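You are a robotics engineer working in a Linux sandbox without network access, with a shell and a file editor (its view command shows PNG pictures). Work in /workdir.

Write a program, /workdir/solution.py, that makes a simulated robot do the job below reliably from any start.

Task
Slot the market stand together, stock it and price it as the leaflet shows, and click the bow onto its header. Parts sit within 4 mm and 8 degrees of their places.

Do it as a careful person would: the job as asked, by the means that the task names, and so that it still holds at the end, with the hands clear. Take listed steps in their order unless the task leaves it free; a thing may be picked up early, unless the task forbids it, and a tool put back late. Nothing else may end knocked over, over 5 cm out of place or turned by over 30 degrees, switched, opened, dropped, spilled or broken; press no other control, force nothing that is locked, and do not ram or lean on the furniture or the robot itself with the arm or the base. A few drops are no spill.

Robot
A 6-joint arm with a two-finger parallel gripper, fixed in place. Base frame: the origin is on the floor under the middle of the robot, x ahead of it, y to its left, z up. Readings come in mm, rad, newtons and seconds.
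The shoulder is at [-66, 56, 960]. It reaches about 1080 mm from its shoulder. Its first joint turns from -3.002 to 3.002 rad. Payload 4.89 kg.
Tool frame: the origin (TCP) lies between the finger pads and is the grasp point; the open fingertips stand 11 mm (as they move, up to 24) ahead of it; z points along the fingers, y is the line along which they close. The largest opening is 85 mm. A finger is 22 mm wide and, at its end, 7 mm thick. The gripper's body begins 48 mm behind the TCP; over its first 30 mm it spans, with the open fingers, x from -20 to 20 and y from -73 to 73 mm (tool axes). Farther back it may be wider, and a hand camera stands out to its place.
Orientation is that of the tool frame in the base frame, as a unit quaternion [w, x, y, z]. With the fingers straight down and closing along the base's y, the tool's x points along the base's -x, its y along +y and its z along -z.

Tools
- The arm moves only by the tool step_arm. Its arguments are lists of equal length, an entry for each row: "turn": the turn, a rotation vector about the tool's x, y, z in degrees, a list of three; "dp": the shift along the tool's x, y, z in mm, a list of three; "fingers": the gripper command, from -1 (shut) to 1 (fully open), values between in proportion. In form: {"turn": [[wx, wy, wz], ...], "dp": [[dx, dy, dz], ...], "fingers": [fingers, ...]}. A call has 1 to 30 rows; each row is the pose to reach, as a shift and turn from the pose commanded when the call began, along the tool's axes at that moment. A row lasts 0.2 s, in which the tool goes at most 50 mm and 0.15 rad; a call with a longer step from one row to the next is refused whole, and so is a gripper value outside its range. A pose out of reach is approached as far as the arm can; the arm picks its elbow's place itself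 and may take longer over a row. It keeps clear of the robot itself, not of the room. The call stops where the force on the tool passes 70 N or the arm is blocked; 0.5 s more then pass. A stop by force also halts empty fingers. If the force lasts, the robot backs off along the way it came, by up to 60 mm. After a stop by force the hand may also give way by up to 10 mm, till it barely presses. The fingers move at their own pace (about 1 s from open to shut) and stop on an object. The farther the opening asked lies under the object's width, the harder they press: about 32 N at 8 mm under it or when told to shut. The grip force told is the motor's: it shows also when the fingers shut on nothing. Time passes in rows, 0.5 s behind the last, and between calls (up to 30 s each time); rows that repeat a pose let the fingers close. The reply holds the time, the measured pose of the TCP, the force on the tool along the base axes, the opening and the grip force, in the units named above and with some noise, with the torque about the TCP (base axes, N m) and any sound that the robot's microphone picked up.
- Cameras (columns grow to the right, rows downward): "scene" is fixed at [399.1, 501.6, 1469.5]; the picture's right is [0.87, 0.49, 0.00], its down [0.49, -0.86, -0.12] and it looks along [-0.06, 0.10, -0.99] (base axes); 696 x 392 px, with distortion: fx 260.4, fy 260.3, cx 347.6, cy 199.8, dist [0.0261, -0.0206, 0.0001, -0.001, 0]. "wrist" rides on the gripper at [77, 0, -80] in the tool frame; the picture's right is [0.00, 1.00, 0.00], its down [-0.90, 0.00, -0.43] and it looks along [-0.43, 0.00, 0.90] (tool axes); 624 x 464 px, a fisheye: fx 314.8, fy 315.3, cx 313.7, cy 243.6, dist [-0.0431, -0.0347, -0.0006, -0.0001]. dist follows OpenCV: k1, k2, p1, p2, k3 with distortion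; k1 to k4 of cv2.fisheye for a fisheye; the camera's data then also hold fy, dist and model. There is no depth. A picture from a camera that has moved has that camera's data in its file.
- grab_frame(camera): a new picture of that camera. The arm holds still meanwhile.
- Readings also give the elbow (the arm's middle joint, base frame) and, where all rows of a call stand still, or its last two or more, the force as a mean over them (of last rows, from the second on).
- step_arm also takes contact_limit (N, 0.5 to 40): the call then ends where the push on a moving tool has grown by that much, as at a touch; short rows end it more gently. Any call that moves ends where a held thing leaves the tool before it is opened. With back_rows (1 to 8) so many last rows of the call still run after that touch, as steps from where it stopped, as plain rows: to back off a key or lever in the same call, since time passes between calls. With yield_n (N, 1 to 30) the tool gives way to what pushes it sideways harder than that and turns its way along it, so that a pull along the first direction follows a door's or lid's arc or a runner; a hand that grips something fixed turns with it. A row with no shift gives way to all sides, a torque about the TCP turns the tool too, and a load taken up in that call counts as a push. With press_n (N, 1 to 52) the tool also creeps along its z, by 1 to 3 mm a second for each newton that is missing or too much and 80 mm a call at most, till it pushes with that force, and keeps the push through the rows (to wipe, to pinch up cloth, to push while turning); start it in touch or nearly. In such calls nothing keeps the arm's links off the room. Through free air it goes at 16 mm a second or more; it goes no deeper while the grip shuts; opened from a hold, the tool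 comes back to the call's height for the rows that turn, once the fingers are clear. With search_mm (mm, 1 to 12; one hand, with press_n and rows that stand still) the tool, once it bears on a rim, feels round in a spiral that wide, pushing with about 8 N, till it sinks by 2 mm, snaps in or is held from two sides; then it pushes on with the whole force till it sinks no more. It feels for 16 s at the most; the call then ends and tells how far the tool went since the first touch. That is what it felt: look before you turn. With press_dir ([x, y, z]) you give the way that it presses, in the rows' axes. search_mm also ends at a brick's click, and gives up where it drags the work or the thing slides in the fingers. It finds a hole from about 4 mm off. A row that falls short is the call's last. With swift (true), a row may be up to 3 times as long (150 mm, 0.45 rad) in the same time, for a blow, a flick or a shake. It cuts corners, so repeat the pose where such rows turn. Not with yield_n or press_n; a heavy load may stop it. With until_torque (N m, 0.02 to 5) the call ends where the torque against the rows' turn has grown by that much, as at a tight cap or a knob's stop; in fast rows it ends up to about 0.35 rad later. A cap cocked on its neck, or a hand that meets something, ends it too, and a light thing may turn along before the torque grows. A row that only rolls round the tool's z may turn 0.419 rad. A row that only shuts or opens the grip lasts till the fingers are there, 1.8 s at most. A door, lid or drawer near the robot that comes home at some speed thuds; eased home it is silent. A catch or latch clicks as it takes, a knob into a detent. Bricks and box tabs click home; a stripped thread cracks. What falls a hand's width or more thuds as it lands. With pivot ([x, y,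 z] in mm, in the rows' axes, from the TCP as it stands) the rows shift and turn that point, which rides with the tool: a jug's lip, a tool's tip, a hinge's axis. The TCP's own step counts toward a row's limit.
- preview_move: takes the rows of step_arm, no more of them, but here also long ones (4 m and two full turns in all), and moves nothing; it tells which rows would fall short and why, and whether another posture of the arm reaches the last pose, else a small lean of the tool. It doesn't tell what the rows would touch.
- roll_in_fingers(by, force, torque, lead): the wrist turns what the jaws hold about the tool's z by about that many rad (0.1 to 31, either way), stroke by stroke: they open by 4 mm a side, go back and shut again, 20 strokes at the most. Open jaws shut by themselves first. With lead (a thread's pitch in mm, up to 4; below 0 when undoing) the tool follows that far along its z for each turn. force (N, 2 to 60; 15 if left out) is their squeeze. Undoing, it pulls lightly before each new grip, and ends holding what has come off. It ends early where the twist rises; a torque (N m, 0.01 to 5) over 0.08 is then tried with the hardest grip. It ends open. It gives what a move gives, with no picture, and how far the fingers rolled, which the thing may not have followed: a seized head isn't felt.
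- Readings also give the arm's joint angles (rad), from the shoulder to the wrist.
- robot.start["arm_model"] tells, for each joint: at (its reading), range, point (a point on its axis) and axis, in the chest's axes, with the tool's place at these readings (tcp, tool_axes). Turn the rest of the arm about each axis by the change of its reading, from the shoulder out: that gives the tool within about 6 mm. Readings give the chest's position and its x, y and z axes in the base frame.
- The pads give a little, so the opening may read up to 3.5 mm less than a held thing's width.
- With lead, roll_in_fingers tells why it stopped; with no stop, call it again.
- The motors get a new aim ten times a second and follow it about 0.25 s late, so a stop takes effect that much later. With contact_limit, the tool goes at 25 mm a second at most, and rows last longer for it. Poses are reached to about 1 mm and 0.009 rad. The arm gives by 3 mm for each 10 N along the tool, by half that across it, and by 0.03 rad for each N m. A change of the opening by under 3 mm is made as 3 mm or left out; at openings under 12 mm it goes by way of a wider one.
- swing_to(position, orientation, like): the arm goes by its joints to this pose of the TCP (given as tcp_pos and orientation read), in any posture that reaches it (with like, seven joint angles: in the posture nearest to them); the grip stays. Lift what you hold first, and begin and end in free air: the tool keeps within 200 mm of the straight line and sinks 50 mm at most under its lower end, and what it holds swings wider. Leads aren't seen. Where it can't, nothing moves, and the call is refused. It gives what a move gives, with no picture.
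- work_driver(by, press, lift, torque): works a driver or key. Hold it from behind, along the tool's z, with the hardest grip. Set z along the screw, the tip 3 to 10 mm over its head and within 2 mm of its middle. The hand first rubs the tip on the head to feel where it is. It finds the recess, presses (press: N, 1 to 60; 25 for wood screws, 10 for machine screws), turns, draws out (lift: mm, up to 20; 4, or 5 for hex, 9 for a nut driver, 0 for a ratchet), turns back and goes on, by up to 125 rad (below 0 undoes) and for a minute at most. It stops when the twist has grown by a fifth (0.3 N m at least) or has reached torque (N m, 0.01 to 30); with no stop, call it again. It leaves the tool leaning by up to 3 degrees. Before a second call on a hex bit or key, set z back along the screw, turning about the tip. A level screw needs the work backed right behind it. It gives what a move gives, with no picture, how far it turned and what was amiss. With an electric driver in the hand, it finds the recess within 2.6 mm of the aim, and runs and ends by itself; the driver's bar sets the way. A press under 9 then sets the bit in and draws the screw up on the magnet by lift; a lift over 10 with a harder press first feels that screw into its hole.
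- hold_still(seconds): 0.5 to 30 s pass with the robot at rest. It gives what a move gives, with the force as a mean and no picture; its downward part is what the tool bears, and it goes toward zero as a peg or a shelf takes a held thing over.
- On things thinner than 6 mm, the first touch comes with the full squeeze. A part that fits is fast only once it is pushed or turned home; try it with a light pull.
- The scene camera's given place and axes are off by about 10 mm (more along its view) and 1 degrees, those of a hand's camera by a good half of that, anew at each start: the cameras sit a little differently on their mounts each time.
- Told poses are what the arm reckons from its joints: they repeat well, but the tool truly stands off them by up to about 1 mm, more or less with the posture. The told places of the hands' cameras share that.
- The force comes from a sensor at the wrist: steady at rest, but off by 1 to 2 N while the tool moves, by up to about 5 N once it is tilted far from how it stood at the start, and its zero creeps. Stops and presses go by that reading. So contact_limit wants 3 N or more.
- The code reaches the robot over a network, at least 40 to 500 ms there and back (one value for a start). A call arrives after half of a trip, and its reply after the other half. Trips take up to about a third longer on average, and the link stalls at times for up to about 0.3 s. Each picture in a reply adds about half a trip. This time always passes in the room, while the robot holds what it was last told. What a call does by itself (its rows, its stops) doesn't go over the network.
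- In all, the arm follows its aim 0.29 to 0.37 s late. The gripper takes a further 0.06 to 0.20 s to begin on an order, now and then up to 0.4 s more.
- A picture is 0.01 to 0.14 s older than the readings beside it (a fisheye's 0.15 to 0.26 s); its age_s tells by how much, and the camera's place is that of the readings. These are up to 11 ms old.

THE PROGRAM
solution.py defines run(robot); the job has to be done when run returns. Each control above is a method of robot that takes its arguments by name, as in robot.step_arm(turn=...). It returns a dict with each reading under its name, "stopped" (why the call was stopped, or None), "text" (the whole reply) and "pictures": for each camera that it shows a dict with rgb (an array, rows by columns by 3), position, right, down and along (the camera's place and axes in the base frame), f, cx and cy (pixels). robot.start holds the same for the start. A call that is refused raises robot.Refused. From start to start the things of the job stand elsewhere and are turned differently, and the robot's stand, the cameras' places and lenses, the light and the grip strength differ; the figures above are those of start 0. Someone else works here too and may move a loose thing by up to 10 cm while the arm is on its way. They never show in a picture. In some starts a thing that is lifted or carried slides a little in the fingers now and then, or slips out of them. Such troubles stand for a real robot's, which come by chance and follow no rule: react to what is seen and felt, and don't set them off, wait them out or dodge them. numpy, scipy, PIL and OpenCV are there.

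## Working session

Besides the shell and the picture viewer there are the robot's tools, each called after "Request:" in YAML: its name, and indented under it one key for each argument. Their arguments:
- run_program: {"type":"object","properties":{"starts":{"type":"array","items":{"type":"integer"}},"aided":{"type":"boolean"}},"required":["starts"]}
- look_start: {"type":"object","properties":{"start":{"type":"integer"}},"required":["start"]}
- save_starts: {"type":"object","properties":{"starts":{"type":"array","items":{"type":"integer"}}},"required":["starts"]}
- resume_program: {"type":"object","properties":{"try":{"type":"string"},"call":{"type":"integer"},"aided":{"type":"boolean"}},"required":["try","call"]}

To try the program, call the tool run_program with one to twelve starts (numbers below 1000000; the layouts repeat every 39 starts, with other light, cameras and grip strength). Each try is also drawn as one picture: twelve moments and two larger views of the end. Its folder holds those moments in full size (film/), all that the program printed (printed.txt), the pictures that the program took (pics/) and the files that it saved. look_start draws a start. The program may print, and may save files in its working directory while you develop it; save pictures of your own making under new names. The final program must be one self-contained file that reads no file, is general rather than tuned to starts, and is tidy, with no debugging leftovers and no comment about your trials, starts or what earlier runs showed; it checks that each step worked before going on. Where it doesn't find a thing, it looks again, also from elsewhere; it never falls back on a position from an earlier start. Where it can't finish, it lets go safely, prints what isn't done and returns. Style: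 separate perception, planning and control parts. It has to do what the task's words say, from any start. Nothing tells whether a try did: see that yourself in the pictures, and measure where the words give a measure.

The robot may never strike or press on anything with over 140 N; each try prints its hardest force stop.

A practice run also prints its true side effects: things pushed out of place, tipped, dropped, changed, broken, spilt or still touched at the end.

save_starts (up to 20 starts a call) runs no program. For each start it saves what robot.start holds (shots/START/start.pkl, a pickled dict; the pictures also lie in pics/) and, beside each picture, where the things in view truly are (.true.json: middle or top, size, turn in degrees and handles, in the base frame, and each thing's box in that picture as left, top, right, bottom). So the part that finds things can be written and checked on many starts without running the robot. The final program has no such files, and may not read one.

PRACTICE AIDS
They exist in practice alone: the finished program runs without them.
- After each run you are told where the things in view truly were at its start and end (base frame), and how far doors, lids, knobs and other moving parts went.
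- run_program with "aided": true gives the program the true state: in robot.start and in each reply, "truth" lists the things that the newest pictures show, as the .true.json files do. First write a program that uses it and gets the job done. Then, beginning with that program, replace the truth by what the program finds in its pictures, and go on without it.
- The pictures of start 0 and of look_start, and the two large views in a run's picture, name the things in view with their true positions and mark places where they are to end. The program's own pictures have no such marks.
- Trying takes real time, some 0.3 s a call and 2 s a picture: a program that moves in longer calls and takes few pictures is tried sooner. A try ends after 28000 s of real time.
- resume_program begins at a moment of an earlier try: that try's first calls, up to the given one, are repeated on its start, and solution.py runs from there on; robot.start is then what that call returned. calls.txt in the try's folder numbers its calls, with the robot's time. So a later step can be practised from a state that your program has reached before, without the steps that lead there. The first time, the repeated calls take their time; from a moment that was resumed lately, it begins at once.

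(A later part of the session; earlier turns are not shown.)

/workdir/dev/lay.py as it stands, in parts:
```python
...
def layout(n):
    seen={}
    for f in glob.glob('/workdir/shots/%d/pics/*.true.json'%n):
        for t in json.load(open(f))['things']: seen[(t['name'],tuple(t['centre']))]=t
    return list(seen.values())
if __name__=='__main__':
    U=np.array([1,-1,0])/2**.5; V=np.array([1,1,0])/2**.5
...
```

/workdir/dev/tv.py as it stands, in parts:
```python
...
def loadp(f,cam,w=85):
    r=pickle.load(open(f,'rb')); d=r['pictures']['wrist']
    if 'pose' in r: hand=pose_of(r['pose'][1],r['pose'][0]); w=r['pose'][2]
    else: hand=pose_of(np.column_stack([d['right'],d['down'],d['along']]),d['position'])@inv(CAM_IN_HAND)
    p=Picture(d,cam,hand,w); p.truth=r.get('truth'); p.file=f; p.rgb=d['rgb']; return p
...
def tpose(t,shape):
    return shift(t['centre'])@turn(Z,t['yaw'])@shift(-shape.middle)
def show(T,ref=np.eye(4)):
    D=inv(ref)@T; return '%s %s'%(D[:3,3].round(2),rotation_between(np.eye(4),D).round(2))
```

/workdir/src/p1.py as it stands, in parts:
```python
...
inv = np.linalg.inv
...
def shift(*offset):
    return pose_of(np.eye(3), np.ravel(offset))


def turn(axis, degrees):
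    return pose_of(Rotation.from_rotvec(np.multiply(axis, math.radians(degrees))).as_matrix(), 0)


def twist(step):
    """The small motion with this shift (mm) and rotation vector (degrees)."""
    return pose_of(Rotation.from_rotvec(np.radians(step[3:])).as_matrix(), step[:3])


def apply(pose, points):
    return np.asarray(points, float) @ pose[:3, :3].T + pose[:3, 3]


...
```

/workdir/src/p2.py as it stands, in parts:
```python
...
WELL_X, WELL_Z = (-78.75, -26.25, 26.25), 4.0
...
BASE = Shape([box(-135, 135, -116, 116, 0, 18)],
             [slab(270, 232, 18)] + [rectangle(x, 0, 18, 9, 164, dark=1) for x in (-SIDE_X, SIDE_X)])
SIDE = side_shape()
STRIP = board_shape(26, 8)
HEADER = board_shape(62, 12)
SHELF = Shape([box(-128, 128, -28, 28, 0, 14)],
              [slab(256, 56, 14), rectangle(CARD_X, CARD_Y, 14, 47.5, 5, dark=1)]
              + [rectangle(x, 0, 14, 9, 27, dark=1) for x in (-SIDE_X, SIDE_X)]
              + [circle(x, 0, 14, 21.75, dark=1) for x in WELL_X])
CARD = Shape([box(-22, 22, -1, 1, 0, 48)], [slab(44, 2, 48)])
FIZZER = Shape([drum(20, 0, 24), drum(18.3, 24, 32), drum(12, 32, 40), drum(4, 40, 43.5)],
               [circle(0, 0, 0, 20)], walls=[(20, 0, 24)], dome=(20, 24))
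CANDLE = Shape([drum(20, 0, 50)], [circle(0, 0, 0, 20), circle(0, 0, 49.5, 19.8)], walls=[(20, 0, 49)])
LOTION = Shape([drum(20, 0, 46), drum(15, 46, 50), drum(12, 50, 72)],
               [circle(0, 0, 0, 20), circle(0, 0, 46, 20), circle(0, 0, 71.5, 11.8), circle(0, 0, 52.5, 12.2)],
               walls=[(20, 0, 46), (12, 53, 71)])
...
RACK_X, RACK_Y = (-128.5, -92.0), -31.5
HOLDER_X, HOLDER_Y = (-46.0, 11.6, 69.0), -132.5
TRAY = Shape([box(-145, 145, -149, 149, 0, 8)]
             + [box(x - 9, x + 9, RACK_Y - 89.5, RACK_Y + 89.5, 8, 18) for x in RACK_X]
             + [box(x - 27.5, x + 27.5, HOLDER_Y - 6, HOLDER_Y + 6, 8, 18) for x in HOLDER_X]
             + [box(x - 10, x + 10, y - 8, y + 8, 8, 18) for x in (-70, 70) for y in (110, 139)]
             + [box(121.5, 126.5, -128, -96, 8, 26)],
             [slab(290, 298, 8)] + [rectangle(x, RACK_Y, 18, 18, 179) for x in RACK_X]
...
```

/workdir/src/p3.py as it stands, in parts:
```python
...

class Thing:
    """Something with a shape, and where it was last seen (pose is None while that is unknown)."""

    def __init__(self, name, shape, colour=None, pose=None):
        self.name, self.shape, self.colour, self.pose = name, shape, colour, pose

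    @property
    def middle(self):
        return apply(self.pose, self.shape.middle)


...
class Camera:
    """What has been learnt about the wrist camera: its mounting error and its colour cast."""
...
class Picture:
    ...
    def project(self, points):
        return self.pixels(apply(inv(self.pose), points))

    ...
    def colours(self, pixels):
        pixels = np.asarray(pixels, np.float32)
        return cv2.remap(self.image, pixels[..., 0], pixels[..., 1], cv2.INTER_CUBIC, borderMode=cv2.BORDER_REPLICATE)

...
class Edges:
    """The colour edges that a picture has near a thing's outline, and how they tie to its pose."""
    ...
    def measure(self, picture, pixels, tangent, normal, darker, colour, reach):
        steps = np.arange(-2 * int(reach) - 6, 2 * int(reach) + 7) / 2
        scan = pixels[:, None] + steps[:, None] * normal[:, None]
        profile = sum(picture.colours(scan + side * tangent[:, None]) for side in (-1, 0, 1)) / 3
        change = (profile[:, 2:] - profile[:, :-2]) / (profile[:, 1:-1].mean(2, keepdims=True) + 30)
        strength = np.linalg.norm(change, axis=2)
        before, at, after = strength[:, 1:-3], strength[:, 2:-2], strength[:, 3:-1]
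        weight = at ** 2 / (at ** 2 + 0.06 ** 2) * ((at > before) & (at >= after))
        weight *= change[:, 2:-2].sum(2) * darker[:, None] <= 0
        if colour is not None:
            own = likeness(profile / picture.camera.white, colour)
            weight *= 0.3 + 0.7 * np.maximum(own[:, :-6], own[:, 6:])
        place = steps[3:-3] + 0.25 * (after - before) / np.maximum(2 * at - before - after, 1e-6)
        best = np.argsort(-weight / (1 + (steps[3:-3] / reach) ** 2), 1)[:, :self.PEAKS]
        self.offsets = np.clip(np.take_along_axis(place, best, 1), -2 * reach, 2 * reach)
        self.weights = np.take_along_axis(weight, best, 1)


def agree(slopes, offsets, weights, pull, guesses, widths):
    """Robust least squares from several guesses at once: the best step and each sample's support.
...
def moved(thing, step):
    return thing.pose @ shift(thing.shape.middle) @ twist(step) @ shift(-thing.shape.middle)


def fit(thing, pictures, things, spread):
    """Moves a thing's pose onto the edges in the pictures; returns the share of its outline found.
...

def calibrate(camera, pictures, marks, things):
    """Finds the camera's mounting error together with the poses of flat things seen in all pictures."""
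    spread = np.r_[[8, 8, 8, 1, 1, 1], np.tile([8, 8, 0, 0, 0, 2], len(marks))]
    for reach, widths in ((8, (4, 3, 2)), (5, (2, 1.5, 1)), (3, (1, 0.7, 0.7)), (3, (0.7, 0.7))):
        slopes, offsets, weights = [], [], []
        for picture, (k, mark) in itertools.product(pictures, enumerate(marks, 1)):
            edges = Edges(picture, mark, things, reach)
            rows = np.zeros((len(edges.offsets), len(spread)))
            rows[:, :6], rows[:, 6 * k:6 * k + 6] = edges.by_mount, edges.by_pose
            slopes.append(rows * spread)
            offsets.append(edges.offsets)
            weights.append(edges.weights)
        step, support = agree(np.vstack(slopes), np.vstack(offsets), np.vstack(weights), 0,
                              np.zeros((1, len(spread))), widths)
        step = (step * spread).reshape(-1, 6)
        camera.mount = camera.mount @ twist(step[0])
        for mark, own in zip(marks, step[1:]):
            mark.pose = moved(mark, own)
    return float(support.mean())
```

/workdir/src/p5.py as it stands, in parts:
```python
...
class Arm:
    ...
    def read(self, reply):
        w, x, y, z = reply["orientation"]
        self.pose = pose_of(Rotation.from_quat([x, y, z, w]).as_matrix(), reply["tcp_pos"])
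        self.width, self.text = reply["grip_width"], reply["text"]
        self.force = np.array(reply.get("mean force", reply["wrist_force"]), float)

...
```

View /workdir/view/m.png

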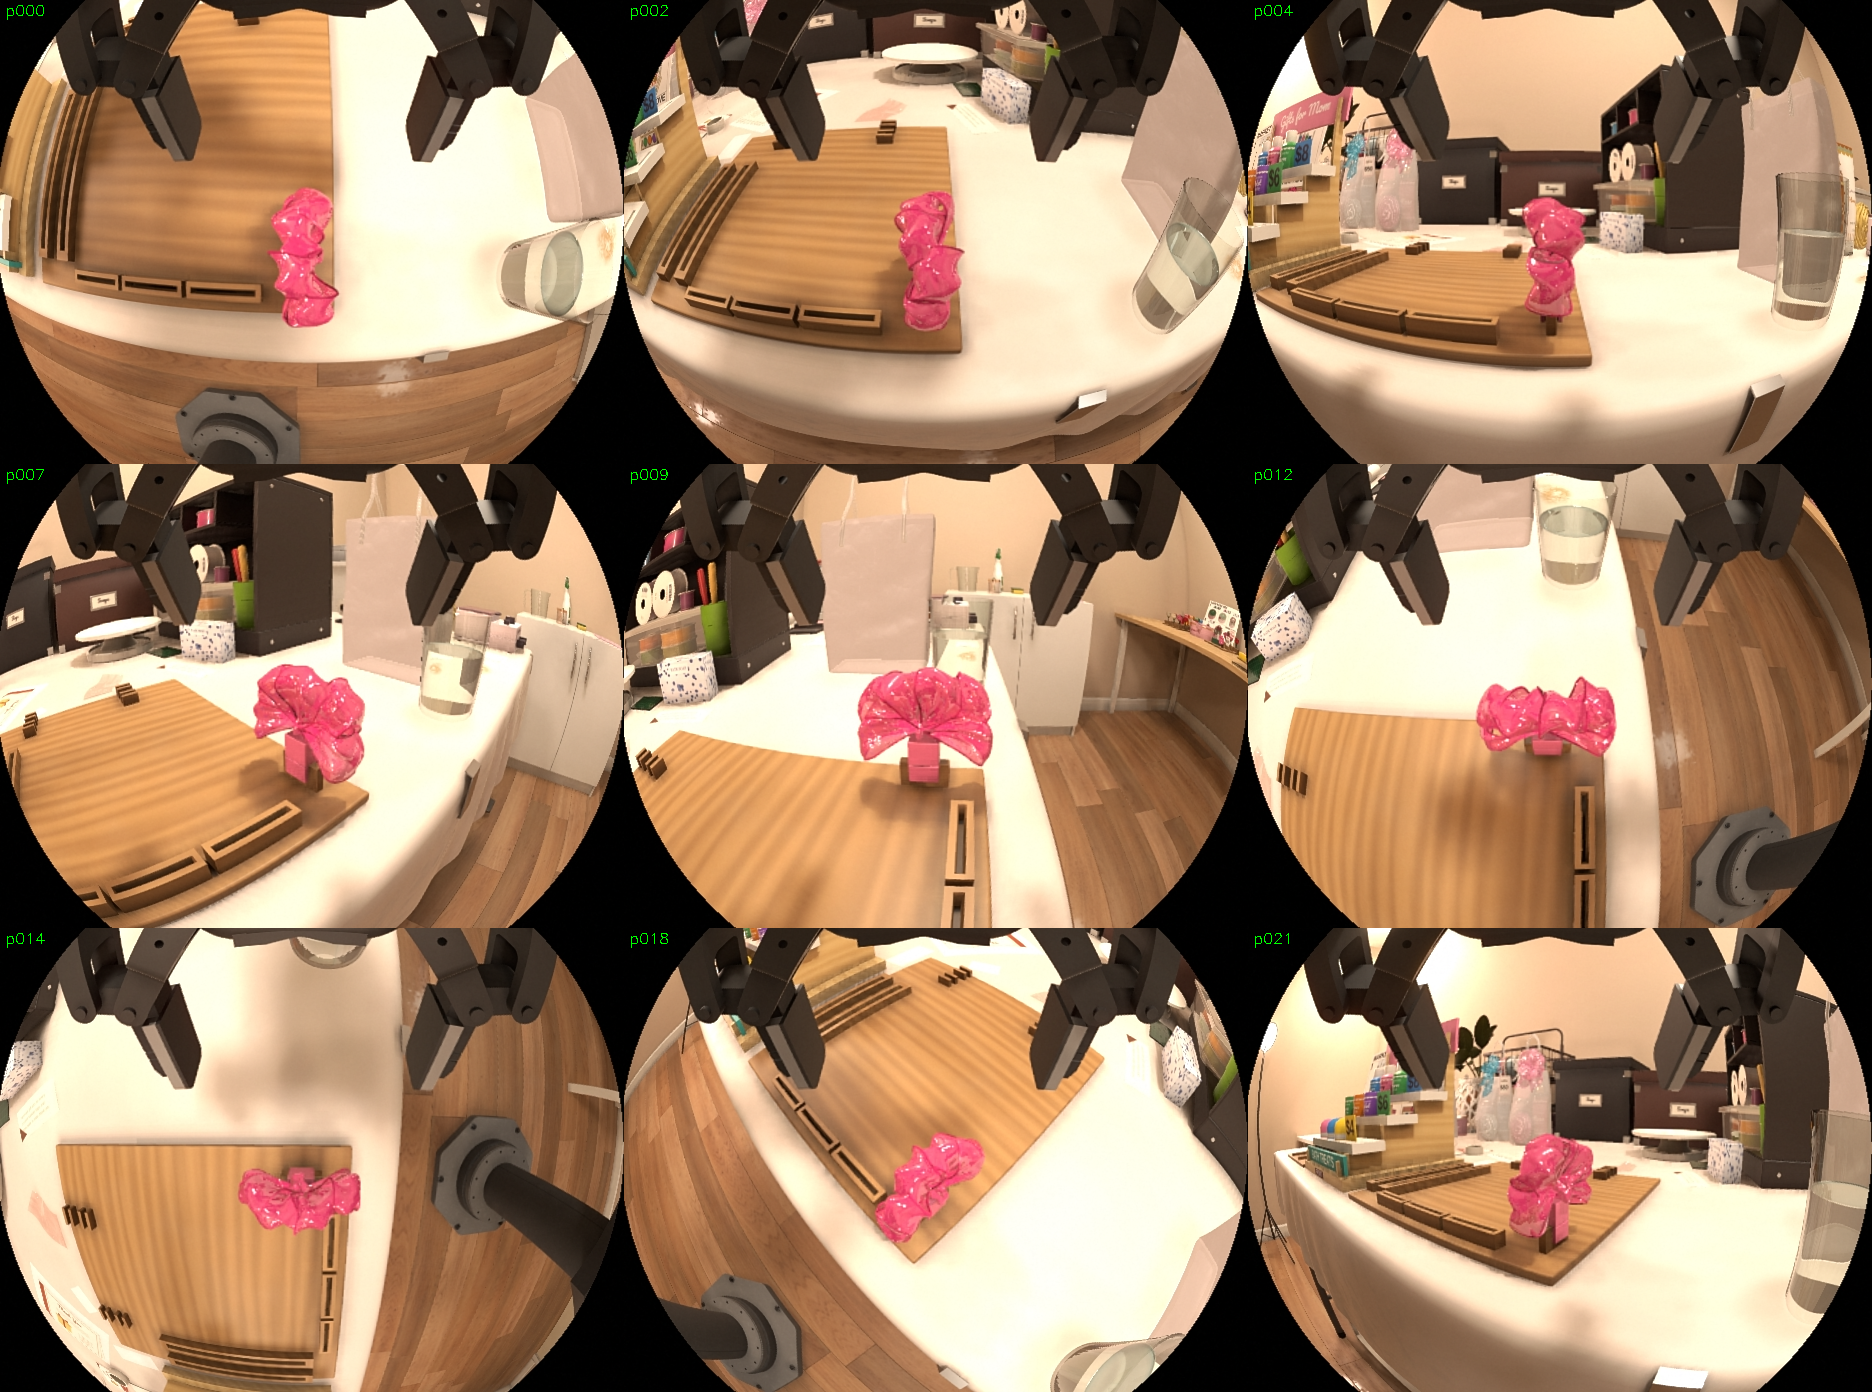

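```bash
cd /workdir; python dev/reach.py | awk '$3>=745' | sort -k3n
```

```text
14 b 748 h 919 |   33(g-80,30)   47(g-80,40)   54(g-80,30) | pick0 39 pick5 61 | place 10 46 71 | bow 51,45
16 b 748 h 917 |   34(g-80,30)   48(g-80,40)   55(g-80,30) | pick0 46 pick5 66 | place 9 45 71 | bow 50,45
18 b 748 h 921 |   28(g-80,20)   42(g-80,30)   50(g-80,20) | pick0 45 pick5 62 | place 20 48 66 | bow 45,45
32 b 749 h 917 |   30(g80,-25)   38(g-80,25)   52(g80,-25) | pick0 50 pick5 66 | place 25 45 56 | bow 39,40
 5 b 753 h 917 |   30(g-80,35)   41(g-60,40)   49(g-80,35) | pick0 54 pick5 72 | place -8 36 68 | bow 45,45
35 b 757 h 902 |   34(g-80,30)   43(g-80,35)   55(g-80,30) | pick0 70 pick5 86 | place 13 43 62 | bow 44,45
11 b 760 h 902 |   43(g-80,50)   54(g-80,55)   60(g-60,45) | pick0 57 pick5 80 | place -15 29 61 | bow 46,55
10 b 787 h 967 |   -9(g60,-30)   -1(g80,-20)    8(g60,-30) | pick0 0 pick5 16 | place -6 17 32 | bow 9,35
23 b 787 h 967 |  -10(g80,-25)   -2(g-60,25)   10(g80,-25) | pick0 -1 pick5 16 | place -15 3 13 | bow 0,45
 8 b 790 h 968 |  -13(g80,-25)   -3(g-80,25)    7(g80,-25) | pick0 -5 pick5 12 | place -16 5 17 | bow 0,40
19 b 791 h 964 |  -13(g80,-20)    0(g-80,25)    7(g-80,15) | pick0 -6 pick5 12 | place -16 14 34 | bow 11,40
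 0 b 801 h 966 |  -15(g80,-25)   -7(g-60,20)    4(g80,-30) | pick0 0 pick5 17 | place -18 7 22 | bow 3,40
33 b 801 h 967 |  -18(g-80,20)   -3(g-80,30)    3(g-80,20) | pick0 -1 pick5 16 | place -27 7 31 | bow 6,40
38 b 801 h 970 |  -21(g80,-20)   -9(g-80,30)    0(g80,-20) | pick0 -3 pick5 13 | place -26 -7 3 | bow -10,45
30 b 805 h 971 |  -16(g-80,35)   -1(g-80,45)    3(g-60,30) | pick0 -16 pick5 6 | place -41 -9 13 | bow -2,50
27 b 808 h 957 |  -13(g-80,30)   -1(g-80,40)    7(g-80,30) | pick0 3 pick5 22 | place -33 -6 10 | bow -6,45
15 b 809 h 967 |  -20(g-80,25)   -7(g-80,35)    1(g-80,25) | pick0 -1 pick5 16 | place -34 -7 9 | bow -6,45
20 b 809 h 952 |  -18(g-60,20)   -9(g-80,30)    3(g-60,20) | pick0 25 pick5 41 | place -26 -7 2 | bow -10,45
31 b 838 h 1017 |  -57(g80,-30)  -49(g-80,20)  -38(g60,-25) | pick0 -51 pick5 -34 | place -56 -31 -15 | bow -35,40
```

```bash
cd /workdir; python - <<'E'
s=open('src/p3.py').read()
s=s.replace('''class Thing:''','''COLOURS = {"yellow": (49, 13, 0.5), "orange": (28, 9, 0.54), "pink": (-23, 19, 0.25), "purple": (-90, 22, 0.3),
           "blue": (-146, 16, 0.3), "green": (118, 27, 0.27), "teal": (177, 16, 0.27)}    # hue, its spread, saturation


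def likeness(rgb, colour):
    """How well white-balanced pixels match a colour, from 0 to 1."""
    hue, spread, least = COLOURS[colour]
    red, green, blue = np.moveaxis(rgb, -1, 0)
    off = (np.degrees(np.arctan2(0.866 * (green - blue), red - (green + blue) / 2)) - hue + 180) % 360 - 180
    saturation = np.ptp(rgb, axis=-1) / (rgb.max(-1) + 6)
    return np.exp(-0.5 * (off / spread) ** 4) * np.clip((saturation - least) / 0.12 + 0.5, 0, 1)


class Thing:''',1)
open('src/p3.py','w').write(s)
E
cat > dev/dims.py <<'E'
exec(open('dev/tv.py').read()); sys.path.insert(0,'dev'); from lay import layout
def world(n):
    L=layout(n); h=[t for t in L if 'header' in t['name']][0]; T=shift(h['centre'][0],h['centre'][1],760)@turn(Z,h['yaw'])@shift(0,-139,0)
    b=[t for t in L if 'base' in t['name']][0]
    W={'base':Thing('base',BASE,None,tpose(b,BASE)),'tray':Thing('tray',TRAY,None,T),'header':Thing('header',HEADER,'pink',T@shift(0,139,8)),'strip':Thing('strip',STRIP,'teal',T@shift(0,110,8))}
    for k,t in enumerate([t for t in L if 'shelf' in t['name']]): W['shelf%d'%k]=Thing('shelf',SHELF,None,tpose(t,SHELF))
    for k,x in enumerate(RACK_X): W['side%d'%k]=Thing('side',SIDE,None,T@shift(x,RACK_Y,8))
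    for y,sh,cs in ((-76,FIZZER,'yellow pink blue'),(-10,CANDLE,'orange purple green'),(56,LOTION,'blue pink green')):
        for x,c in zip((-40,22,84),cs.split()): W[c+str(y)]=Thing({FIZZER:'fizzer',CANDLE:'candle',LOTION:'lotion'}[sh],sh,c,T@shift(x,y,8))
    for x,c in zip(HOLDER_X,'blue yellow green'.split()): W['card'+c]=Thing('card',CARD,c,T@shift(x,HOLDER_Y,8))
    return W
def collect(acc,thing,P,things,reach=4):
    for p in P:
        e=Edges(p,thing,things,reach)
        for s,bp,o,w in zip(e.samples,e.by_pose,e.offsets,e.weights):
            t=s[3:6]
            if abs(t).max()>.9999 and not (thing.shape.walls and abs(t[2])<.5) and not (thing.name=='shelf' and abs(s[0])<50 and abs(s[1])<25 or thing.name=='shelf' and -102<s[0]<-50 and abs(s[1])<25):
                ax=abs(t).argmax(); key=tuple('*' if i==ax else round(float(s[i]),1) for i in range(3)); g=bp[:3].copy(); g[ax]=0
                if thing.shape.walls: r=math.hypot(s[0],s[1]); key=('wall',round(r,1)); g=np.array([bp[:2]@s[:2]/r,0,0])
            else:
                c=np.zeros(2) if thing.name!='shelf' else np.array([WELL_X[np.abs(s[0]-np.array(WELL_X)).argmin()],0])
                r=np.linalg.norm(s[:2]-c); key=('ring',round(r,1),round(s[2],1)) if abs(t[2])<1e-6 else ('dome',)
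                g=np.array([bp[:2]@(s[:2]-c)/r,0,bp[2]]) if key[0]=='ring' else np.array([bp[:3]@(s[:3]-[0,0,24])/20,0,bp[2]])
            acc.setdefault(thing.name,{}).setdefault(key,[]).append((g,o,w))
def report(acc,least=.3,names=None):
    for name,d in acc.items():
        if names and name not in names: continue
        out=[]
        for key,v in d.items():
            if len(v)<25: continue
            g,o,w=(np.array([a[i] for a in v]) for i in range(3))
            st,sup=agree(g*3,o,w,0,np.vstack([np.zeros(3),np.random.randn(30,3)*.6]),(1.5,1,.7,.5,.5,.5))
            s0=(w*np.exp(-.5*(o/.5)**2)).max(1).mean()
            if np.abs(st*3).max()>least or sup.mean()<.3: out.append('%s n%d d%s %.2f>%.2f'%(str(key).replace(' ','').replace("'",'').replace('np.float64',''),len(v),str((st*3).round(1)).replace('  ',' '),s0,sup.mean()))
        print(name,len(d),'; '.join(out))
def white(p,W):
    pts=np.vstack([apply(W[k].pose,[[x,y,14] for x in (-100,-52,0,52,100) for y in(-22,22)]) for k in W if 'shelf' in k])
    w=np.median(p.colours(p.project(pts)[None])[0],0); return w/w.mean()
if __name__=='__main__':
  acc={}
  for n in (31,22,9,28,19,26,27,34,38,29):
    cam=Camera(); P=[loadp('runs/023_start%d/p%03d.pkl'%(n,k),cam) for k in range(3,11)]; W=world(n); A=list(W.values())
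    cam.white=white(P[6],W).astype('f4')
    marks=[W[k] for k in W if k[:4] in('base','shel')]
    s=calibrate(cam,P,marks,A); out='%d %.2f %s'%(n,s,show(cam.mount))
    for k,t in W.items():
        sp={'si':(1.5,2,0,0,1,1),'he':(2,2,0,1,0,1),'st':(2,2,0,1,0,1),'ca':(2,2,0,4,0,1),'tr':(2,2,0,0,0,1),'ba':(1,1,0,0,0,.5),'sh':(1,1,0,0,0,.5)}.get(k[:2],(4,4,0,0,0,0))
        s=fit(t,P,A,sp)
        if s>.45: collect(acc,t,P,A)
        if n in(31,22): out+=' %s %.2f'%(k,s)
    print(out)
    print('   ',[(k,(inv(W['tray'].pose)@W[k].pose)[:2,3].round(1).tolist()) for k in ('side0','side1','header','strip','cardblue','cardyellow','cardgreen')]) if n in (31,22,9) else 0
  report(acc)
E
time python dev/dims.py
```

```text
31 0.69 [ -0.74  -2.21 -11.86] [-0.2   0.6   0.01] base 0.65 tray 0.51 header 0.52 strip 0.41 shelf0 0.72 shelf1 0.68 shelf2 0.71 side0 0.68 side1 0.65 yellow-76 0.60 pink-76 0.60 blue-76 0.71 orange-10 0.71 purple-10 0.57 green-10 0.40 blue56 0.36 pink56 0.43 green56 0.31 cardblue 0.41 cardyellow 0.50 cardgreen 0.24
    [('side0', [-128.4, -31.7]), ('side1', [-92.5, -31.9]), ('header', [0.3, 137.6]), ('strip', [-0.0, 108.6]), ('cardblue', [-45.6, -132.0]), ('cardyellow', [10.9, -136.3]), ('cardgreen', [68.1, -134.5])]
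22 0.65 [ 1.64 -0.58  0.21] [-0.19  0.28  0.16] base 0.60 tray 0.55 header 0.55 strip 0.43 shelf0 0.65 shelf1 0.65 shelf2 0.68 side0 0.64 side1 0.60 yellow-76 0.78 pink-76 0.66 blue-76 0.74 orange-10 0.70 purple-10 0.55 green-10 0.45 blue56 0.38 pink56 0.41 green56 0.16 cardblue 0.38 cardyellow 0.44 cardgreen 0.36
    [('side0', [-128.6, -31.6]), ('side1', [-92.8, -31.9]), ('header', [0.1, 137.8]), ('strip', [-0.0, 108.7]), ('cardblue', [-44.5, -134.4]), ('cardyellow', [9.6, -136.1]), ('cardgreen', [68.4, -134.8])]
9 0.58 [ 1.61 -0.28  3.3 ] [-0.56  0.13 -0.14]
    [('side0', [-128.6, -31.8]), ('side1', [-92.4, -32.1]), ('header', [0.2, 137.1]), ('strip', [0.3, 108.1]), ('cardblue', [-45.2, -131.5]), ('cardyellow', [14.1, -136.3]), ('cardgreen', [68.2, -134.6])]
28 0.77 [1.52 1.17 0.28] [0.16 0.08 0.08]
19 0.70 [ 4.49 -6.26 -2.15] [-0.45 -0.62 -0.81]
26 0.75 [-0.42  5.32  5.52] [0.43 0.02 0.61]
27 0.75 [-3.3  -2.27  0.35] [ 0.69 -0.17  0.15]
34 0.41 [-8.15  1.8  11.32] [-0.08  0.29  0.24]
38 0.76 [-4.2   2.94 10.59] [ 0.48  0.31 -0.53]
29 0.78 [-2.87 -3.21  8.4 ] [-0.29  0.34 -0.47]
base 17 (135.0,-116.0,*) n109 d[-1.2 -0.1 0. ] 0.75>0.77; (*,-116.0,18.0) n1081 d[ 0. -0.1 1.3] 0.56>0.60; (*,116.0,18.0) n1533 d[ 0. -0.5 1.3] 0.63>0.67; (135.0,*,0.0) n307 d[-4.9 0.  6.4] 0.45>0.83; (135.0,*,18.0) n1068 d[ 0.7 0. -0.1] 0.62>0.82; (-135.0,*,18.0) n1398 d[-0.4 0.  0.1] 0.67>0.79; (*,-82.0,18.0) n428 d[0. 0.8 1.3] 0.47>0.80; (-107.5,*,18.0) n1165 d[-1.1 0.  0.6] 0.32>0.85; (*,82.0,18.0) n520 d[ 0. -1.3 1.2] 0.52>0.82; (-116.5,*,18.0) n1169 d[0.6 0. 0.6] 0.62>0.82; (116.5,*,18.0) n933 d[-0.7 0.  0.3] 0.61>0.83; (107.5,*,18.0) n940 d[1. 0. 0.3] 0.37>0.83; (-135.0,*,0.0) n409 d[0.1 0. 1.5] 0.47>0.62; (*,-116.0,0.0) n38 d[ 0. -0.3 -1.6] 0.66>0.76
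tray 23 (*,-149.0,0.0) n47 d[ 0. -0.4 0.9] 0.69>0.78; (145.0,-149.0,*) n25 d[ 0.1 -1.7 0. ] 0.14>0.41; (*,-149.0,8.0) n539 d[ 0. -0.3 -2.9] 0.78>0.80; (-145.0,-149.0,*) n110 d[0.8 0.6 0. ] 0.41>0.75; (145.0,*,8.0) n524 d[-0.3 0. -1.7] 0.39>0.68; (-145.0,*,8.0) n879 d[-0.8 0. -6. ] 0.42>0.65; (*,-121.0,18.0) n141 d[ 0. -1. -0.4] 0.27>0.58; (-119.5,*,18.0) n248 d[0.7 0. 1.6] 0.59>0.60; (-83.0,*,18.0) n360 d[-0.6 0.  0.2] 0.46>0.62; (*,58.0,18.0) n105 d[ 0. -0.5 1.4] 0.28>0.29; (*,-138.5,18.0) n325 d[0. 1.7 2.3] 0.25>0.59; (-18.5,*,18.0) n88 d[ 3.  0. -2.4] 0.76>0.79; (*,-126.5,18.0) n670 d[ 0. -2.8 -2.1] 0.45>0.51; (-73.5,*,18.0) n78 d[-2.9 0. -1.6] 0.15>0.38; (39.1,*,18.0) n83 d[2.7 0. 1.4] 0.65>0.84; (-15.9,*,18.0) n89 d[0.7 0. 1.4] 0.54>0.79; (96.5,*,18.0) n69 d[-0.6 0.  0.1] 0.33>0.45; (41.5,*,18.0) n83 d[0.3 0. 1.4] 0.72>0.85; (-145.0,149.0,*) n122 d[0.6 0.2 0. ] 0.74>0.78; (-137.5,*,18.0) n553 d[4.2 0. 1.7] 0.37>0.84; (-101.0,*,18.0) n35 d[3. 0. 2.5] 0.48>0.82
header 14 (*,-3.0,12.0) n243 d[ 0. -0.2 0.4] 0.47>0.47; (-108.4,-3.0,*) n206 d[-2. 4. 0.] 0.31>0.33; (108.4,-3.0,*) n126 d[-0.4 -0.3 0. ] 0.42>0.43; (115.6,-3.0,*) n121 d[-1.4 2.8 0. ] 0.19>0.38; (128.0,-3.0,*) n210 d[-0.3 0.6 0. ] 0.63>0.77; (*,-3.0,62.0) n592 d[ 0.  0.3 -0.6] 0.81>0.82; (*,3.0,62.0) n599 d[ 0. -5.6 -0.8] 0.48>0.81; (128.0,*,62.0) n51 d[-0.5 0. -0.3] 0.35>0.44; (-115.6,-3.0,*) n192 d[1.9 2.2 0. ] 0.29>0.33; (-128.0,-3.0,*) n380 d[-0.  5.6 0. ] 0.69>0.73; (-128.0,3.0,*) n381 d[0.6 0.4 0. ] 0.75>0.77; (-128.0,*,62.0) n104 d[ 1.  0. -0.5] 0.42>0.50; (-128.0,*,0.0) n105 d[3.7 0. 0.7] 0.28>0.32
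shelf 24 (*,-28.0,0.0) n2763 d[ 0. -0.8 14.8] 0.53>0.82; (*,-28.0,14.0) n3471 d[ 0. -0.6 0.1] 0.57>0.84; (-128.0,-28.0,*) n634 d[ 0.2 -0.3 0. ] 0.49>0.51; (*,28.0,14.0) n3488 d[0. 0.6 0.3] 0.55>0.82; (-128.0,28.0,*) n154 d[0. 0.4 0. ] 0.51>0.55; (-128.0,*,0.0) n173 d[-0.3 0. -0.2] 0.73>0.84; (-128.0,*,14.0) n1437 d[-0.4 0.  0.2] 0.47>0.57; (*,-13.5,14.0) n1289 d[0. 0.7 0.3] 0.49>0.80; (-107.5,*,14.0) n1050 d[-0.7 0.  0.6] 0.44>0.83; (*,13.5,14.0) n1307 d[ 0. -0.7 0.5] 0.62>0.80; (-116.5,*,14.0) n1050 d[0.7 0. 0.3] 0.73>0.85; (ring,(21.8),(14.0)) n13838 d[-0.4 0. -0.1] 0.67>0.76; (ring,(21.7),(14.0)) n1089 d[-0.5 0. -0.2] 0.63>0.72; (128.0,-28.0,*) n801 d[-0.6 -0.3 0. ] 0.56>0.65; (*,-10.5,14.0) n1517 d[0. 0.8 0.2] 0.43>0.87; (102.2,*,14.0) n523 d[-1.5 0. -0.1] 0.18>0.74; (*,-5.5,14.0) n1518 d[ 0. -0.7 0.3] 0.56>0.84; (54.8,*,14.0) n494 d[0.3 0. 0.4] 0.78>0.83; (116.5,*,14.0) n1247 d[-0.8 0.  0.2] 0.48>0.80; (107.5,*,14.0) n1225 d[0.9 0. 0.8] 0.55>0.81; (*,28.0,0.0) n412 d[ 0.  0.6 14.4] 0.74>0.86; (128.0,*,0.0) n1123 d[0.5 0. 0.3] 0.81>0.87
side 79 (-3.0,*,34.0) n217 d[-0.1 0. -1.6] 0.47>0.69; (-3.0,-108.6,*) n292 d[2.5 0.5 0. ] 0.58>0.73; (-3.0,*,23.0) n215 d[ 0.1 0. -1.5] 0.47>0.66; (-3.0,-101.4,*) n212 d[ 0.9 -0.4 0. ] 0.57>0.66; (-3.0,*,41.0) n932 d[-0.4 0. -0.1] 0.75>0.83; (-3.0,-76.4,*) n215 d[ 1.3 -0.5 0. ] 0.54>0.68; (-3.0,*,53.0) n407 d[-0.6 0.  0. ] 0.65>0.84; (-3.0,-52.4,*) n231 d[1.7 0.3 0. ] 0.66>0.72; (-3.0,-33.0,*) n595 d[ 1.9 -1.5 0. ] 0.29>0.61; (-3.0,*,76.0) n838 d[-0.5 0.  0.3] 0.66>0.82; (-3.0,*,88.0) n467 d[-0.5 0.  0.3] 0.66>0.82; (-3.0,28.5,*) n638 d[-0.3 -0.3 0. ] 0.50>0.60; (-3.0,47.0,*) n316 d[-0.2 0.4 0. ] 0.54>0.60; (-3.0,*,123.0) n468 d[6.2 0. 0.3] 0.68>0.78; (-3.0,92.7,*) n959 d[0.4 0.8 0. ] 0.32>0.70; (-3.0,*,231.0) n194 d[ 3.2 0. -1.5] 0.25>0.37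; (-3.0,106.2,*) n140 d[5.2 0.4 0. ] 0.49>0.72; (3.0,*,11.0) n462 d[0.7 0. 2.2] 0.46>0.47; (3.0,-114.3,*) n267 d[-4.2 -2.3 0. ] 0.59>0.67; (3.0,*,34.0) n211 d[ 0.1 0. -1.5] 0.50>0.71; (3.0,-108.6,*) n284 d[-3.7 0.5 0. ] 0.47>0.54; (3.0,*,23.0) n213 d[ 0.4 0. -1.3] 0.47>0.63; (3.0,-101.4,*) n247 d[-1. -0.2 0. ] 0.54>0.56; (3.0,*,41.0) n877 d[0.5 0. 0.2] 0.68>0.82; (3.0,-76.4,*) n226 d[-0.9 -0.3 0. ] 0.64>0.69; (3.0,*,53.0) n388 d[0.5 0. 0.3] 0.68>0.83; (3.0,-52.4,*) n218 d[-3.2 0.3 0. ] 0.51>0.54; (3.0,-33.0,*) n574 d[-3.3 -1.5 0. ] 0.32>0.50; (3.0,*,76.0) n837 d[0.4 0. 0.4] 0.67>0.77; (3.0,-14.7,*) n295 d[-1.5 -0.4 0. ] 0.47>0.59; (3.0,*,88.0) n458 d[0.3 0. 0.4] 0.74>0.83; (3.0,9.3,*) n170 d[-1.6 0.8 0. ] 0.43>0.45; (3.0,*,111.0) n930 d[0.4 0. 0.4] 0.66>0.80; (3.0,*,123.0) n464 d[0.3 0. 0.4] 0.74>0.80; (3.0,71.0,*) n160 d[ 0.3 -0.3 0. ] 0.59>0.59; (3.0,92.7,*) n915 d[-3.6 -1.6 0. ] 0.52>0.66; (3.0,*,231.0) n190 d[-1.1 0. -0.4] 0.34>0.57; (3.0,99.0,*) n188 d[-0.5 -5.8 0. ] 0.51>0.68; (3.0,*,206.5) n108 d[-1.5 0.  1.2] 0.22>0.29; (3.0,106.2,*) n201 d[-0.6 0.1 0. ] 0.56>0.81; (3.0,112.2,*) n716 d[ 1.3 -2.4 0. ] 0.64>0.74; (*,-114.3,11.0) n42 d[ 0. -2.5 -2.7] 0.31>0.64; (*,-114.3,34.0) n218 d[0. 6.1 0.2] 0.45>0.78; (*,-108.6,34.0) n214 d[0. 0.7 1.5] 0.64>0.81; (*,-108.6,23.0) n222 d[ 0.  0.7 -0.4] 0.46>0.58; (*,-101.4,41.0) n199 d[ 0. -0.3 0.3] 0.72>0.82; (*,-76.4,41.0) n142 d[ 0. -0.2 0.7] 0.62>0.65; (*,-76.4,53.0) n181 d[ 0. -0.5 0.9] 0.58>0.74; (*,-52.4,53.0) n210 d[0. 0.3 0.2] 0.66>0.75; (*,-33.0,41.0) n228 d[ 0. -0.6 0.3] 0.51>0.62; (*,-33.0,76.0) n211 d[ 0. -1.5 0.9] 0.15>0.69; (*,-14.7,76.0) n227 d[ 0. -0.1 0.7] 0.74>0.74; (*,-14.7,88.0) n220 d[ 0. -0.6 0.3] 0.58>0.75; (*,9.3,88.0) n237 d[ 0.  0.8 -0.5] 0.48>0.82; (*,28.5,76.0) n242 d[ 0. -0.2 0.7] 0.74>0.75; (*,28.5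,111.0) n231 d[ 0. -0.5 -0.3] 0.48>0.65; (*,47.0,111.0) n240 d[0. 0.3 0.8] 0.48>0.81; (*,71.0,123.0) n234 d[0. 0.7 0.2] 0.41>0.69; (*,92.7,111.0) n257 d[0. 0.9 0.6] 0.23>0.83; (*,92.7,231.0) n105 d[ 0.  1.1 -0.1] 0.33>0.78; (*,99.0,231.0) n99 d[ 0. -3.9 -1.4] 0.25>0.55; (*,106.2,206.5) n123 d[0. 0.7 0.1] 0.42>0.81; (*,106.2,231.0) n90 d[ 0.  1.1 -0.7] 0.74>0.86; (*,112.2,231.0) n90 d[ 0. -3.5 -1.9] 0.27>0.57; (*,-52.4,41.0) n126 d[ 0. -0.1 0.7] 0.66>0.66; (-3.0,*,11.0) n560 d[-0.6 0.  1. ] 0.70>0.71; (-3.0,9.3,*) n156 d[-0.6 -0.2 0. ] 0.64>0.65; (-3.0,71.0,*) n163 d[-1.1 -0.6 0. ] 0.54>0.55; (-3.0,*,206.5) n32 d[ 2.9 0. -0.1] 0.20>0.34; (-3.0,112.2,*) n674 d[-0.8 -0.6 0. ] 0.69>0.69
fizzer 50 (ring,(20.0),(0.0)) n995 d[0.1 0. 2.6] 0.43>0.45; (dome,) n2253 d[-0.2 0.  2.3] 0.69>0.71
candle 3 (ring,(20.0),(0.0)) n1050 d[-0.2 0.  2.2] 0.24>0.30
card 8 (22.0,-1.0,*) n203 d[-1.1 -0.3 0. ] 0.30>0.33; (*,-1.0,48.0) n309 d[ 0.  2.4 -1.8] 0.60>0.73; (-22.0,-1.0,*) n187 d[0.4 2.4 0. ] 0.31>0.42; (22.0,1.0,*) n218 d[-1.9 -2.4 0. ] 0.30>0.34; (*,1.0,48.0) n309 d[ 0.  0.4 -1.5] 0.63>0.74; (-22.0,1.0,*) n251 d[0.5 0.2 0. ] 0.47>0.49; (22.0,*,48.0) n102 d[ 0.1 0. -1.6] 0.34>0.36; (-22.0,*,48.0) n108 d[-0.3 0. -0.4] 0.24>0.25
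strip 14 (-128.0,-3.0,*) n212 d[-0.1 -0.3 0. ] 0.48>0.49; (*,-3.0,0.0) n472 d[ 0. -0.4 1.2] 0.25>0.26; (108.4,-3.0,*) n61 d[0. 0.5 0. ] 0.24>0.25; (*,-3.0,8.0) n141 d[0. 5.6 5.4] 0.22>0.56; (115.6,-3.0,*) n63 d[-4.9 2.4 0. ] 0.10>0.24; (128.0,-3.0,*) n118 d[-0.5 0.1 0. ] 0.37>0.45; (*,-3.0,26.0) n428 d[ 0.  0.1 -0.8] 0.78>0.82; (*,3.0,26.0) n442 d[ 0. -5.7 -1.2] 0.70>0.79; (-128.0,*,26.0) n99 d[ 0.5 0. -1.1] 0.50>0.53; (128.0,*,26.0) n42 d[-0.5 0. -0.1] 0.52>0.63; (-115.6,-3.0,*) n78 d[-1.1 0.1 0. ] 0.18>0.29; (-108.4,-3.0,*) n78 d[-2.6 3.9 0. ] 0.10>0.18; (-128.0,3.0,*) n182 d[-0.3 -0.7 0. ] 0.64>0.69; (-128.0,*,0.0) n78 d[0.8 0. 0.3] 0.24>0.33
lotion 6 (ring,(20.0),(0.0)) n310 d[0.2 0. 2.2] 0.25>0.31; (ring,(20.0),(46.0)) n573 d[0.2 0. 1.1] 0.58>0.64; (ring,(11.8),(71.5)) n620 d[ 1.  0. -0.8] 0.15>0.33; (ring,(12.2),(52.5)) n421 d[0.3 0. 1.1] 0.60>0.65; (wall,20.0) n366 d[0.4 0. 0. ] 0.42>0.46; (wall,12.0) n216 d[0.5 0. 0. ] 0.45>0.56
real	0m25.880s
user	0m38.714s
sys	0m0.168s
```

```bash
cd /workdir; python - <<'E'
s=open('src/p3.py').read()
s=s.replace('''        change = (profile[:, 2:] - profile[:, :-2]) / (profile[:, 1:-1].mean(2, keepdims=True) + 30)
        strength = np.linalg.norm(change, axis=2)
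        before, at, after = strength[:, 1:-3], strength[:, 2:-2], strength[:, 3:-1]
        weight = at ** 2 / (at ** 2 + 0.06 ** 2) * ((at > before) & (at >= after))
''','''        change = profile[:, 2:] - profile[:, :-2]
        strength = np.linalg.norm(change, axis=2)
        before, at, after = strength[:, 1:-3], strength[:, 2:-2], strength[:, 3:-1]
        faint = 0.05 * (profile[:, 3:-3].mean(2) + 30)
        weight = at ** 2 / (at ** 2 + faint ** 2) * ((at > before) & (at >= after))
''')
old=s[s.index('def calibrate'):]
s=s.replace(old,'''def calibrate(camera, pictures, marks, things):
    """Finds the camera's mounting error together with the poses of flat things seen in all pictures."""
    spread = np.r_[[6, 6, 9, 0.7, 0.7, 0.7], np.tile([3, 3, 0, 0, 0, 1], len(marks))]
    random = np.random.default_rng(0)
    for count, reach, widths in ((60, 20, (8, 5, 4, 3, 2, 1.5)), (20, 10, (4, 3, 2, 1.5)), (0, 4, (1.5, 1, 0.7)),
                                 (0, 3, (0.7, 0.7, 0.7))):
        slopes, offsets, weights = [], [], []
        for picture, (k, mark) in itertools.product(pictures, enumerate(marks, 1)):
            edges = Edges(picture, mark, things, reach)
            rows = np.zeros((len(edges.offsets), len(spread)))
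            rows[:, :6], rows[:, 6 * k:6 * k + 6] = edges.by_mount, edges.by_pose
            slopes.append(rows * spread)
            offsets.append(edges.offsets)
            weights.append(edges.weights)
        guesses = np.vstack([0 * spread, reach / 20 * random.standard_normal((count, len(spread)))])
        step, support = agree(np.vstack(slopes), np.vstack(offsets), np.vstack(weights), 0, guesses, widths)
        step = (step * spread).reshape(-1, 6)
        camera.mount = camera.mount @ twist(step[0])
        for mark, own in zip(marks, step[1:]):
            mark.pose = moved(mark, own)
    return float(support.mean())


''')
open('src/p3.py','w').write(s)
E
sed -i 's/^  report(acc)/  report(acc,.25,sys.argv[1:])/; s/if n in(31,22): out/if 0: out/; s/if n in (31,22,9) else 0/if 0 else 0/' dev/dims.py
time python dev/dims.py base shelf; cp src/p3.py /tmp/p3.bak;  sed -i 's/        change = profile\[:, 2:\] - profile\[:, :-2\]/        lin=np.abs(profile)**2.2; change = (lin[:, 2:] - lin[:, :-2])\/(2.2*lin.mean((1,2),keepdims=True)**(1.2\/2.2))/' src/p3.py; python dev/dims.py base shelf | tail -2; cp /tmp/p3.bak src/p3.py
```

```text
31 0.80 [ -0.66  -2.06 -11.86] [-0.18  0.59  0.02]
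22 0.77 [ 1.65 -0.37  0.31] [-0.18  0.29  0.15]
9 0.74 [1.63 0.05 3.31] [-0.53  0.11 -0.12]
28 0.86 [1.61 1.16 0.23] [0.16 0.07 0.07]
19 0.83 [ 4.48 -6.18 -2.14] [-0.44 -0.62 -0.8 ]
26 0.86 [-0.31  5.36  5.43] [0.44 0.   0.61]
27 0.85 [-3.24 -2.2   0.32] [ 0.7  -0.18  0.15]
34 0.83 [-5.56  1.7  12.47] [-0.15 -0.2   0.2 ]
38 0.87 [-4.18  3.   10.59] [ 0.49  0.3  -0.53]
29 0.88 [-2.82 -3.14  8.38] [-0.28  0.33 -0.47]
base 17 (135.0,-116.0,*) n109 d[-0.7 -0.2 0. ] 0.81>0.82; (*,-116.0,18.0) n1079 d[0. 0. 1.4] 0.67>0.69; (*,116.0,18.0) n1532 d[ 0. -0.7 1.5] 0.70>0.73; (135.0,*,0.0) n308 d[-5.2 0.  6.6] 0.53>0.92; (135.0,*,18.0) n1071 d[0.3 0. 0. ] 0.82>0.90; (*,-82.0,18.0) n428 d[0. 0.5 1.5] 0.73>0.89; (-107.5,*,18.0) n1164 d[-0.5 0.  0.4] 0.66>0.92; (*,82.0,18.0) n520 d[ 0. -1.1 1.6] 0.75>0.88; (-116.5,*,18.0) n1168 d[0.2 0. 0.3] 0.86>0.90; (107.5,*,18.0) n940 d[0.5 0. 0.2] 0.72>0.91; (-135.0,116.0,*) n100 d[0.1 0.3 0. ] 0.46>0.46; (-135.0,*,0.0) n410 d[ 1.3 0. 14.8] 0.43>0.83; (*,-116.0,0.0) n37 d[ 0. -0.2 -1.8] 0.68>0.74
shelf 24 (*,-28.0,0.0) n2761 d[ 0. -0.4 14.8] 0.53>0.86; (*,-28.0,14.0) n3469 d[ 0. -0.3 0.1] 0.82>0.90; (-128.0,-28.0,*) n630 d[-0.2 -0.3 0. ] 0.49>0.52; (-128.0,*,0.0) n173 d[-0.5 0.  0.4] 0.81>0.87; (*,-13.5,14.0) n1289 d[0. 0.3 0.1] 0.78>0.88; (-107.5,*,14.0) n1050 d[-0.3 0.  0.2] 0.79>0.89; (*,13.5,14.0) n1306 d[ 0. -0.3 0.3] 0.82>0.87; (128.0,-28.0,*) n799 d[-0.4 -0.1 0. ] 0.64>0.68; (*,-10.5,14.0) n1516 d[0. 0.4 0.1] 0.76>0.91; (102.2,*,14.0) n523 d[-1.2 0. -0.2] 0.33>0.83; (*,-5.5,14.0) n1517 d[ 0. -0.4 0.2] 0.79>0.89; (54.8,*,14.0) n494 d[0.1 0. 0.3] 0.87>0.89; (116.5,*,14.0) n1246 d[-0.3 0. -0.1] 0.81>0.89; (107.5,*,14.0) n1224 d[0.4 0. 0.4] 0.81>0.89; (*,28.0,0.0) n412 d[ 0.  0.3 14.3] 0.78>0.87; (128.0,*,0.0) n1122 d[0.4 0. 0.6] 0.91>0.92
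base 17 (135.0,-116.0,*) n109 d[-0.1 -0.4 0. ] 0.72>0.79; (*,-116.0,18.0) n1078 d[0. 0.2 1.5] 0.69>0.70; (*,116.0,18.0) n1532 d[ 0. -1.  1.8] 0.71>0.74; (135.0,*,0.0) n308 d[-0.3 0.  0. ] 0.45>0.47; (-135.0,*,18.0) n1397 d[0. 0. 0.3] 0.88>0.89; (*,-82.0,18.0) n428 d[0. 0.1 1.8] 0.89>0.92; (*,82.0,18.0) n520 d[ 0. -0.7 1.7] 0.86>0.90; (116.5,*,18.0) n933 d[0.3 0. 0. ] 0.87>0.93; (107.5,*,18.0) n940 d[-0.1 0.  0.3] 0.92>0.93; (-135.0,-116.0,*) n102 d[-0.2 -0.3 0. ] 0.69>0.79; (-135.0,116.0,*) n100 d[0.1 0.7 0. ] 0.34>0.36; (-135.0,*,0.0) n412 d[ 1.9 0. 13.8] 0.31>0.76; (*,-116.0,0.0) n37 d[ 0. -0. -1.] 0.65>0.66; (135.0,116.0,*) n27 d[0.2 0.4 0. ] 0.51>0.56
shelf 24 (*,-28.0,0.0) n2761 d[ 0. -0. 14.8] 0.43>0.85; (-128.0,-28.0,*) n629 d[-0.6 -0.3 0. ] 0.44>0.48; (-128.0,*,0.0) n172 d[-0.3 0.  0.6] 0.86>0.87; (128.0,28.0,*) n621 d[-0.3 -0.2 0. ] 0.61>0.64; (102.2,*,14.0) n522 d[-0.7 0. -0.3] 0.58>0.86; (54.8,*,14.0) n493 d[-0.2 0.  0.3] 0.82>0.87; (107.5,*,14.0) n1223 d[-0.  0.  0.3] 0.89>0.91; (*,28.0,0.0) n412 d[ 0. -0.4 -0.3] 0.65>0.74; (128.0,*,0.0) n1120 d[0.4 0. 1. ] 0.89>0.92
real	0m27.144s
user	0m40.896s
sys	0m0.149s
```

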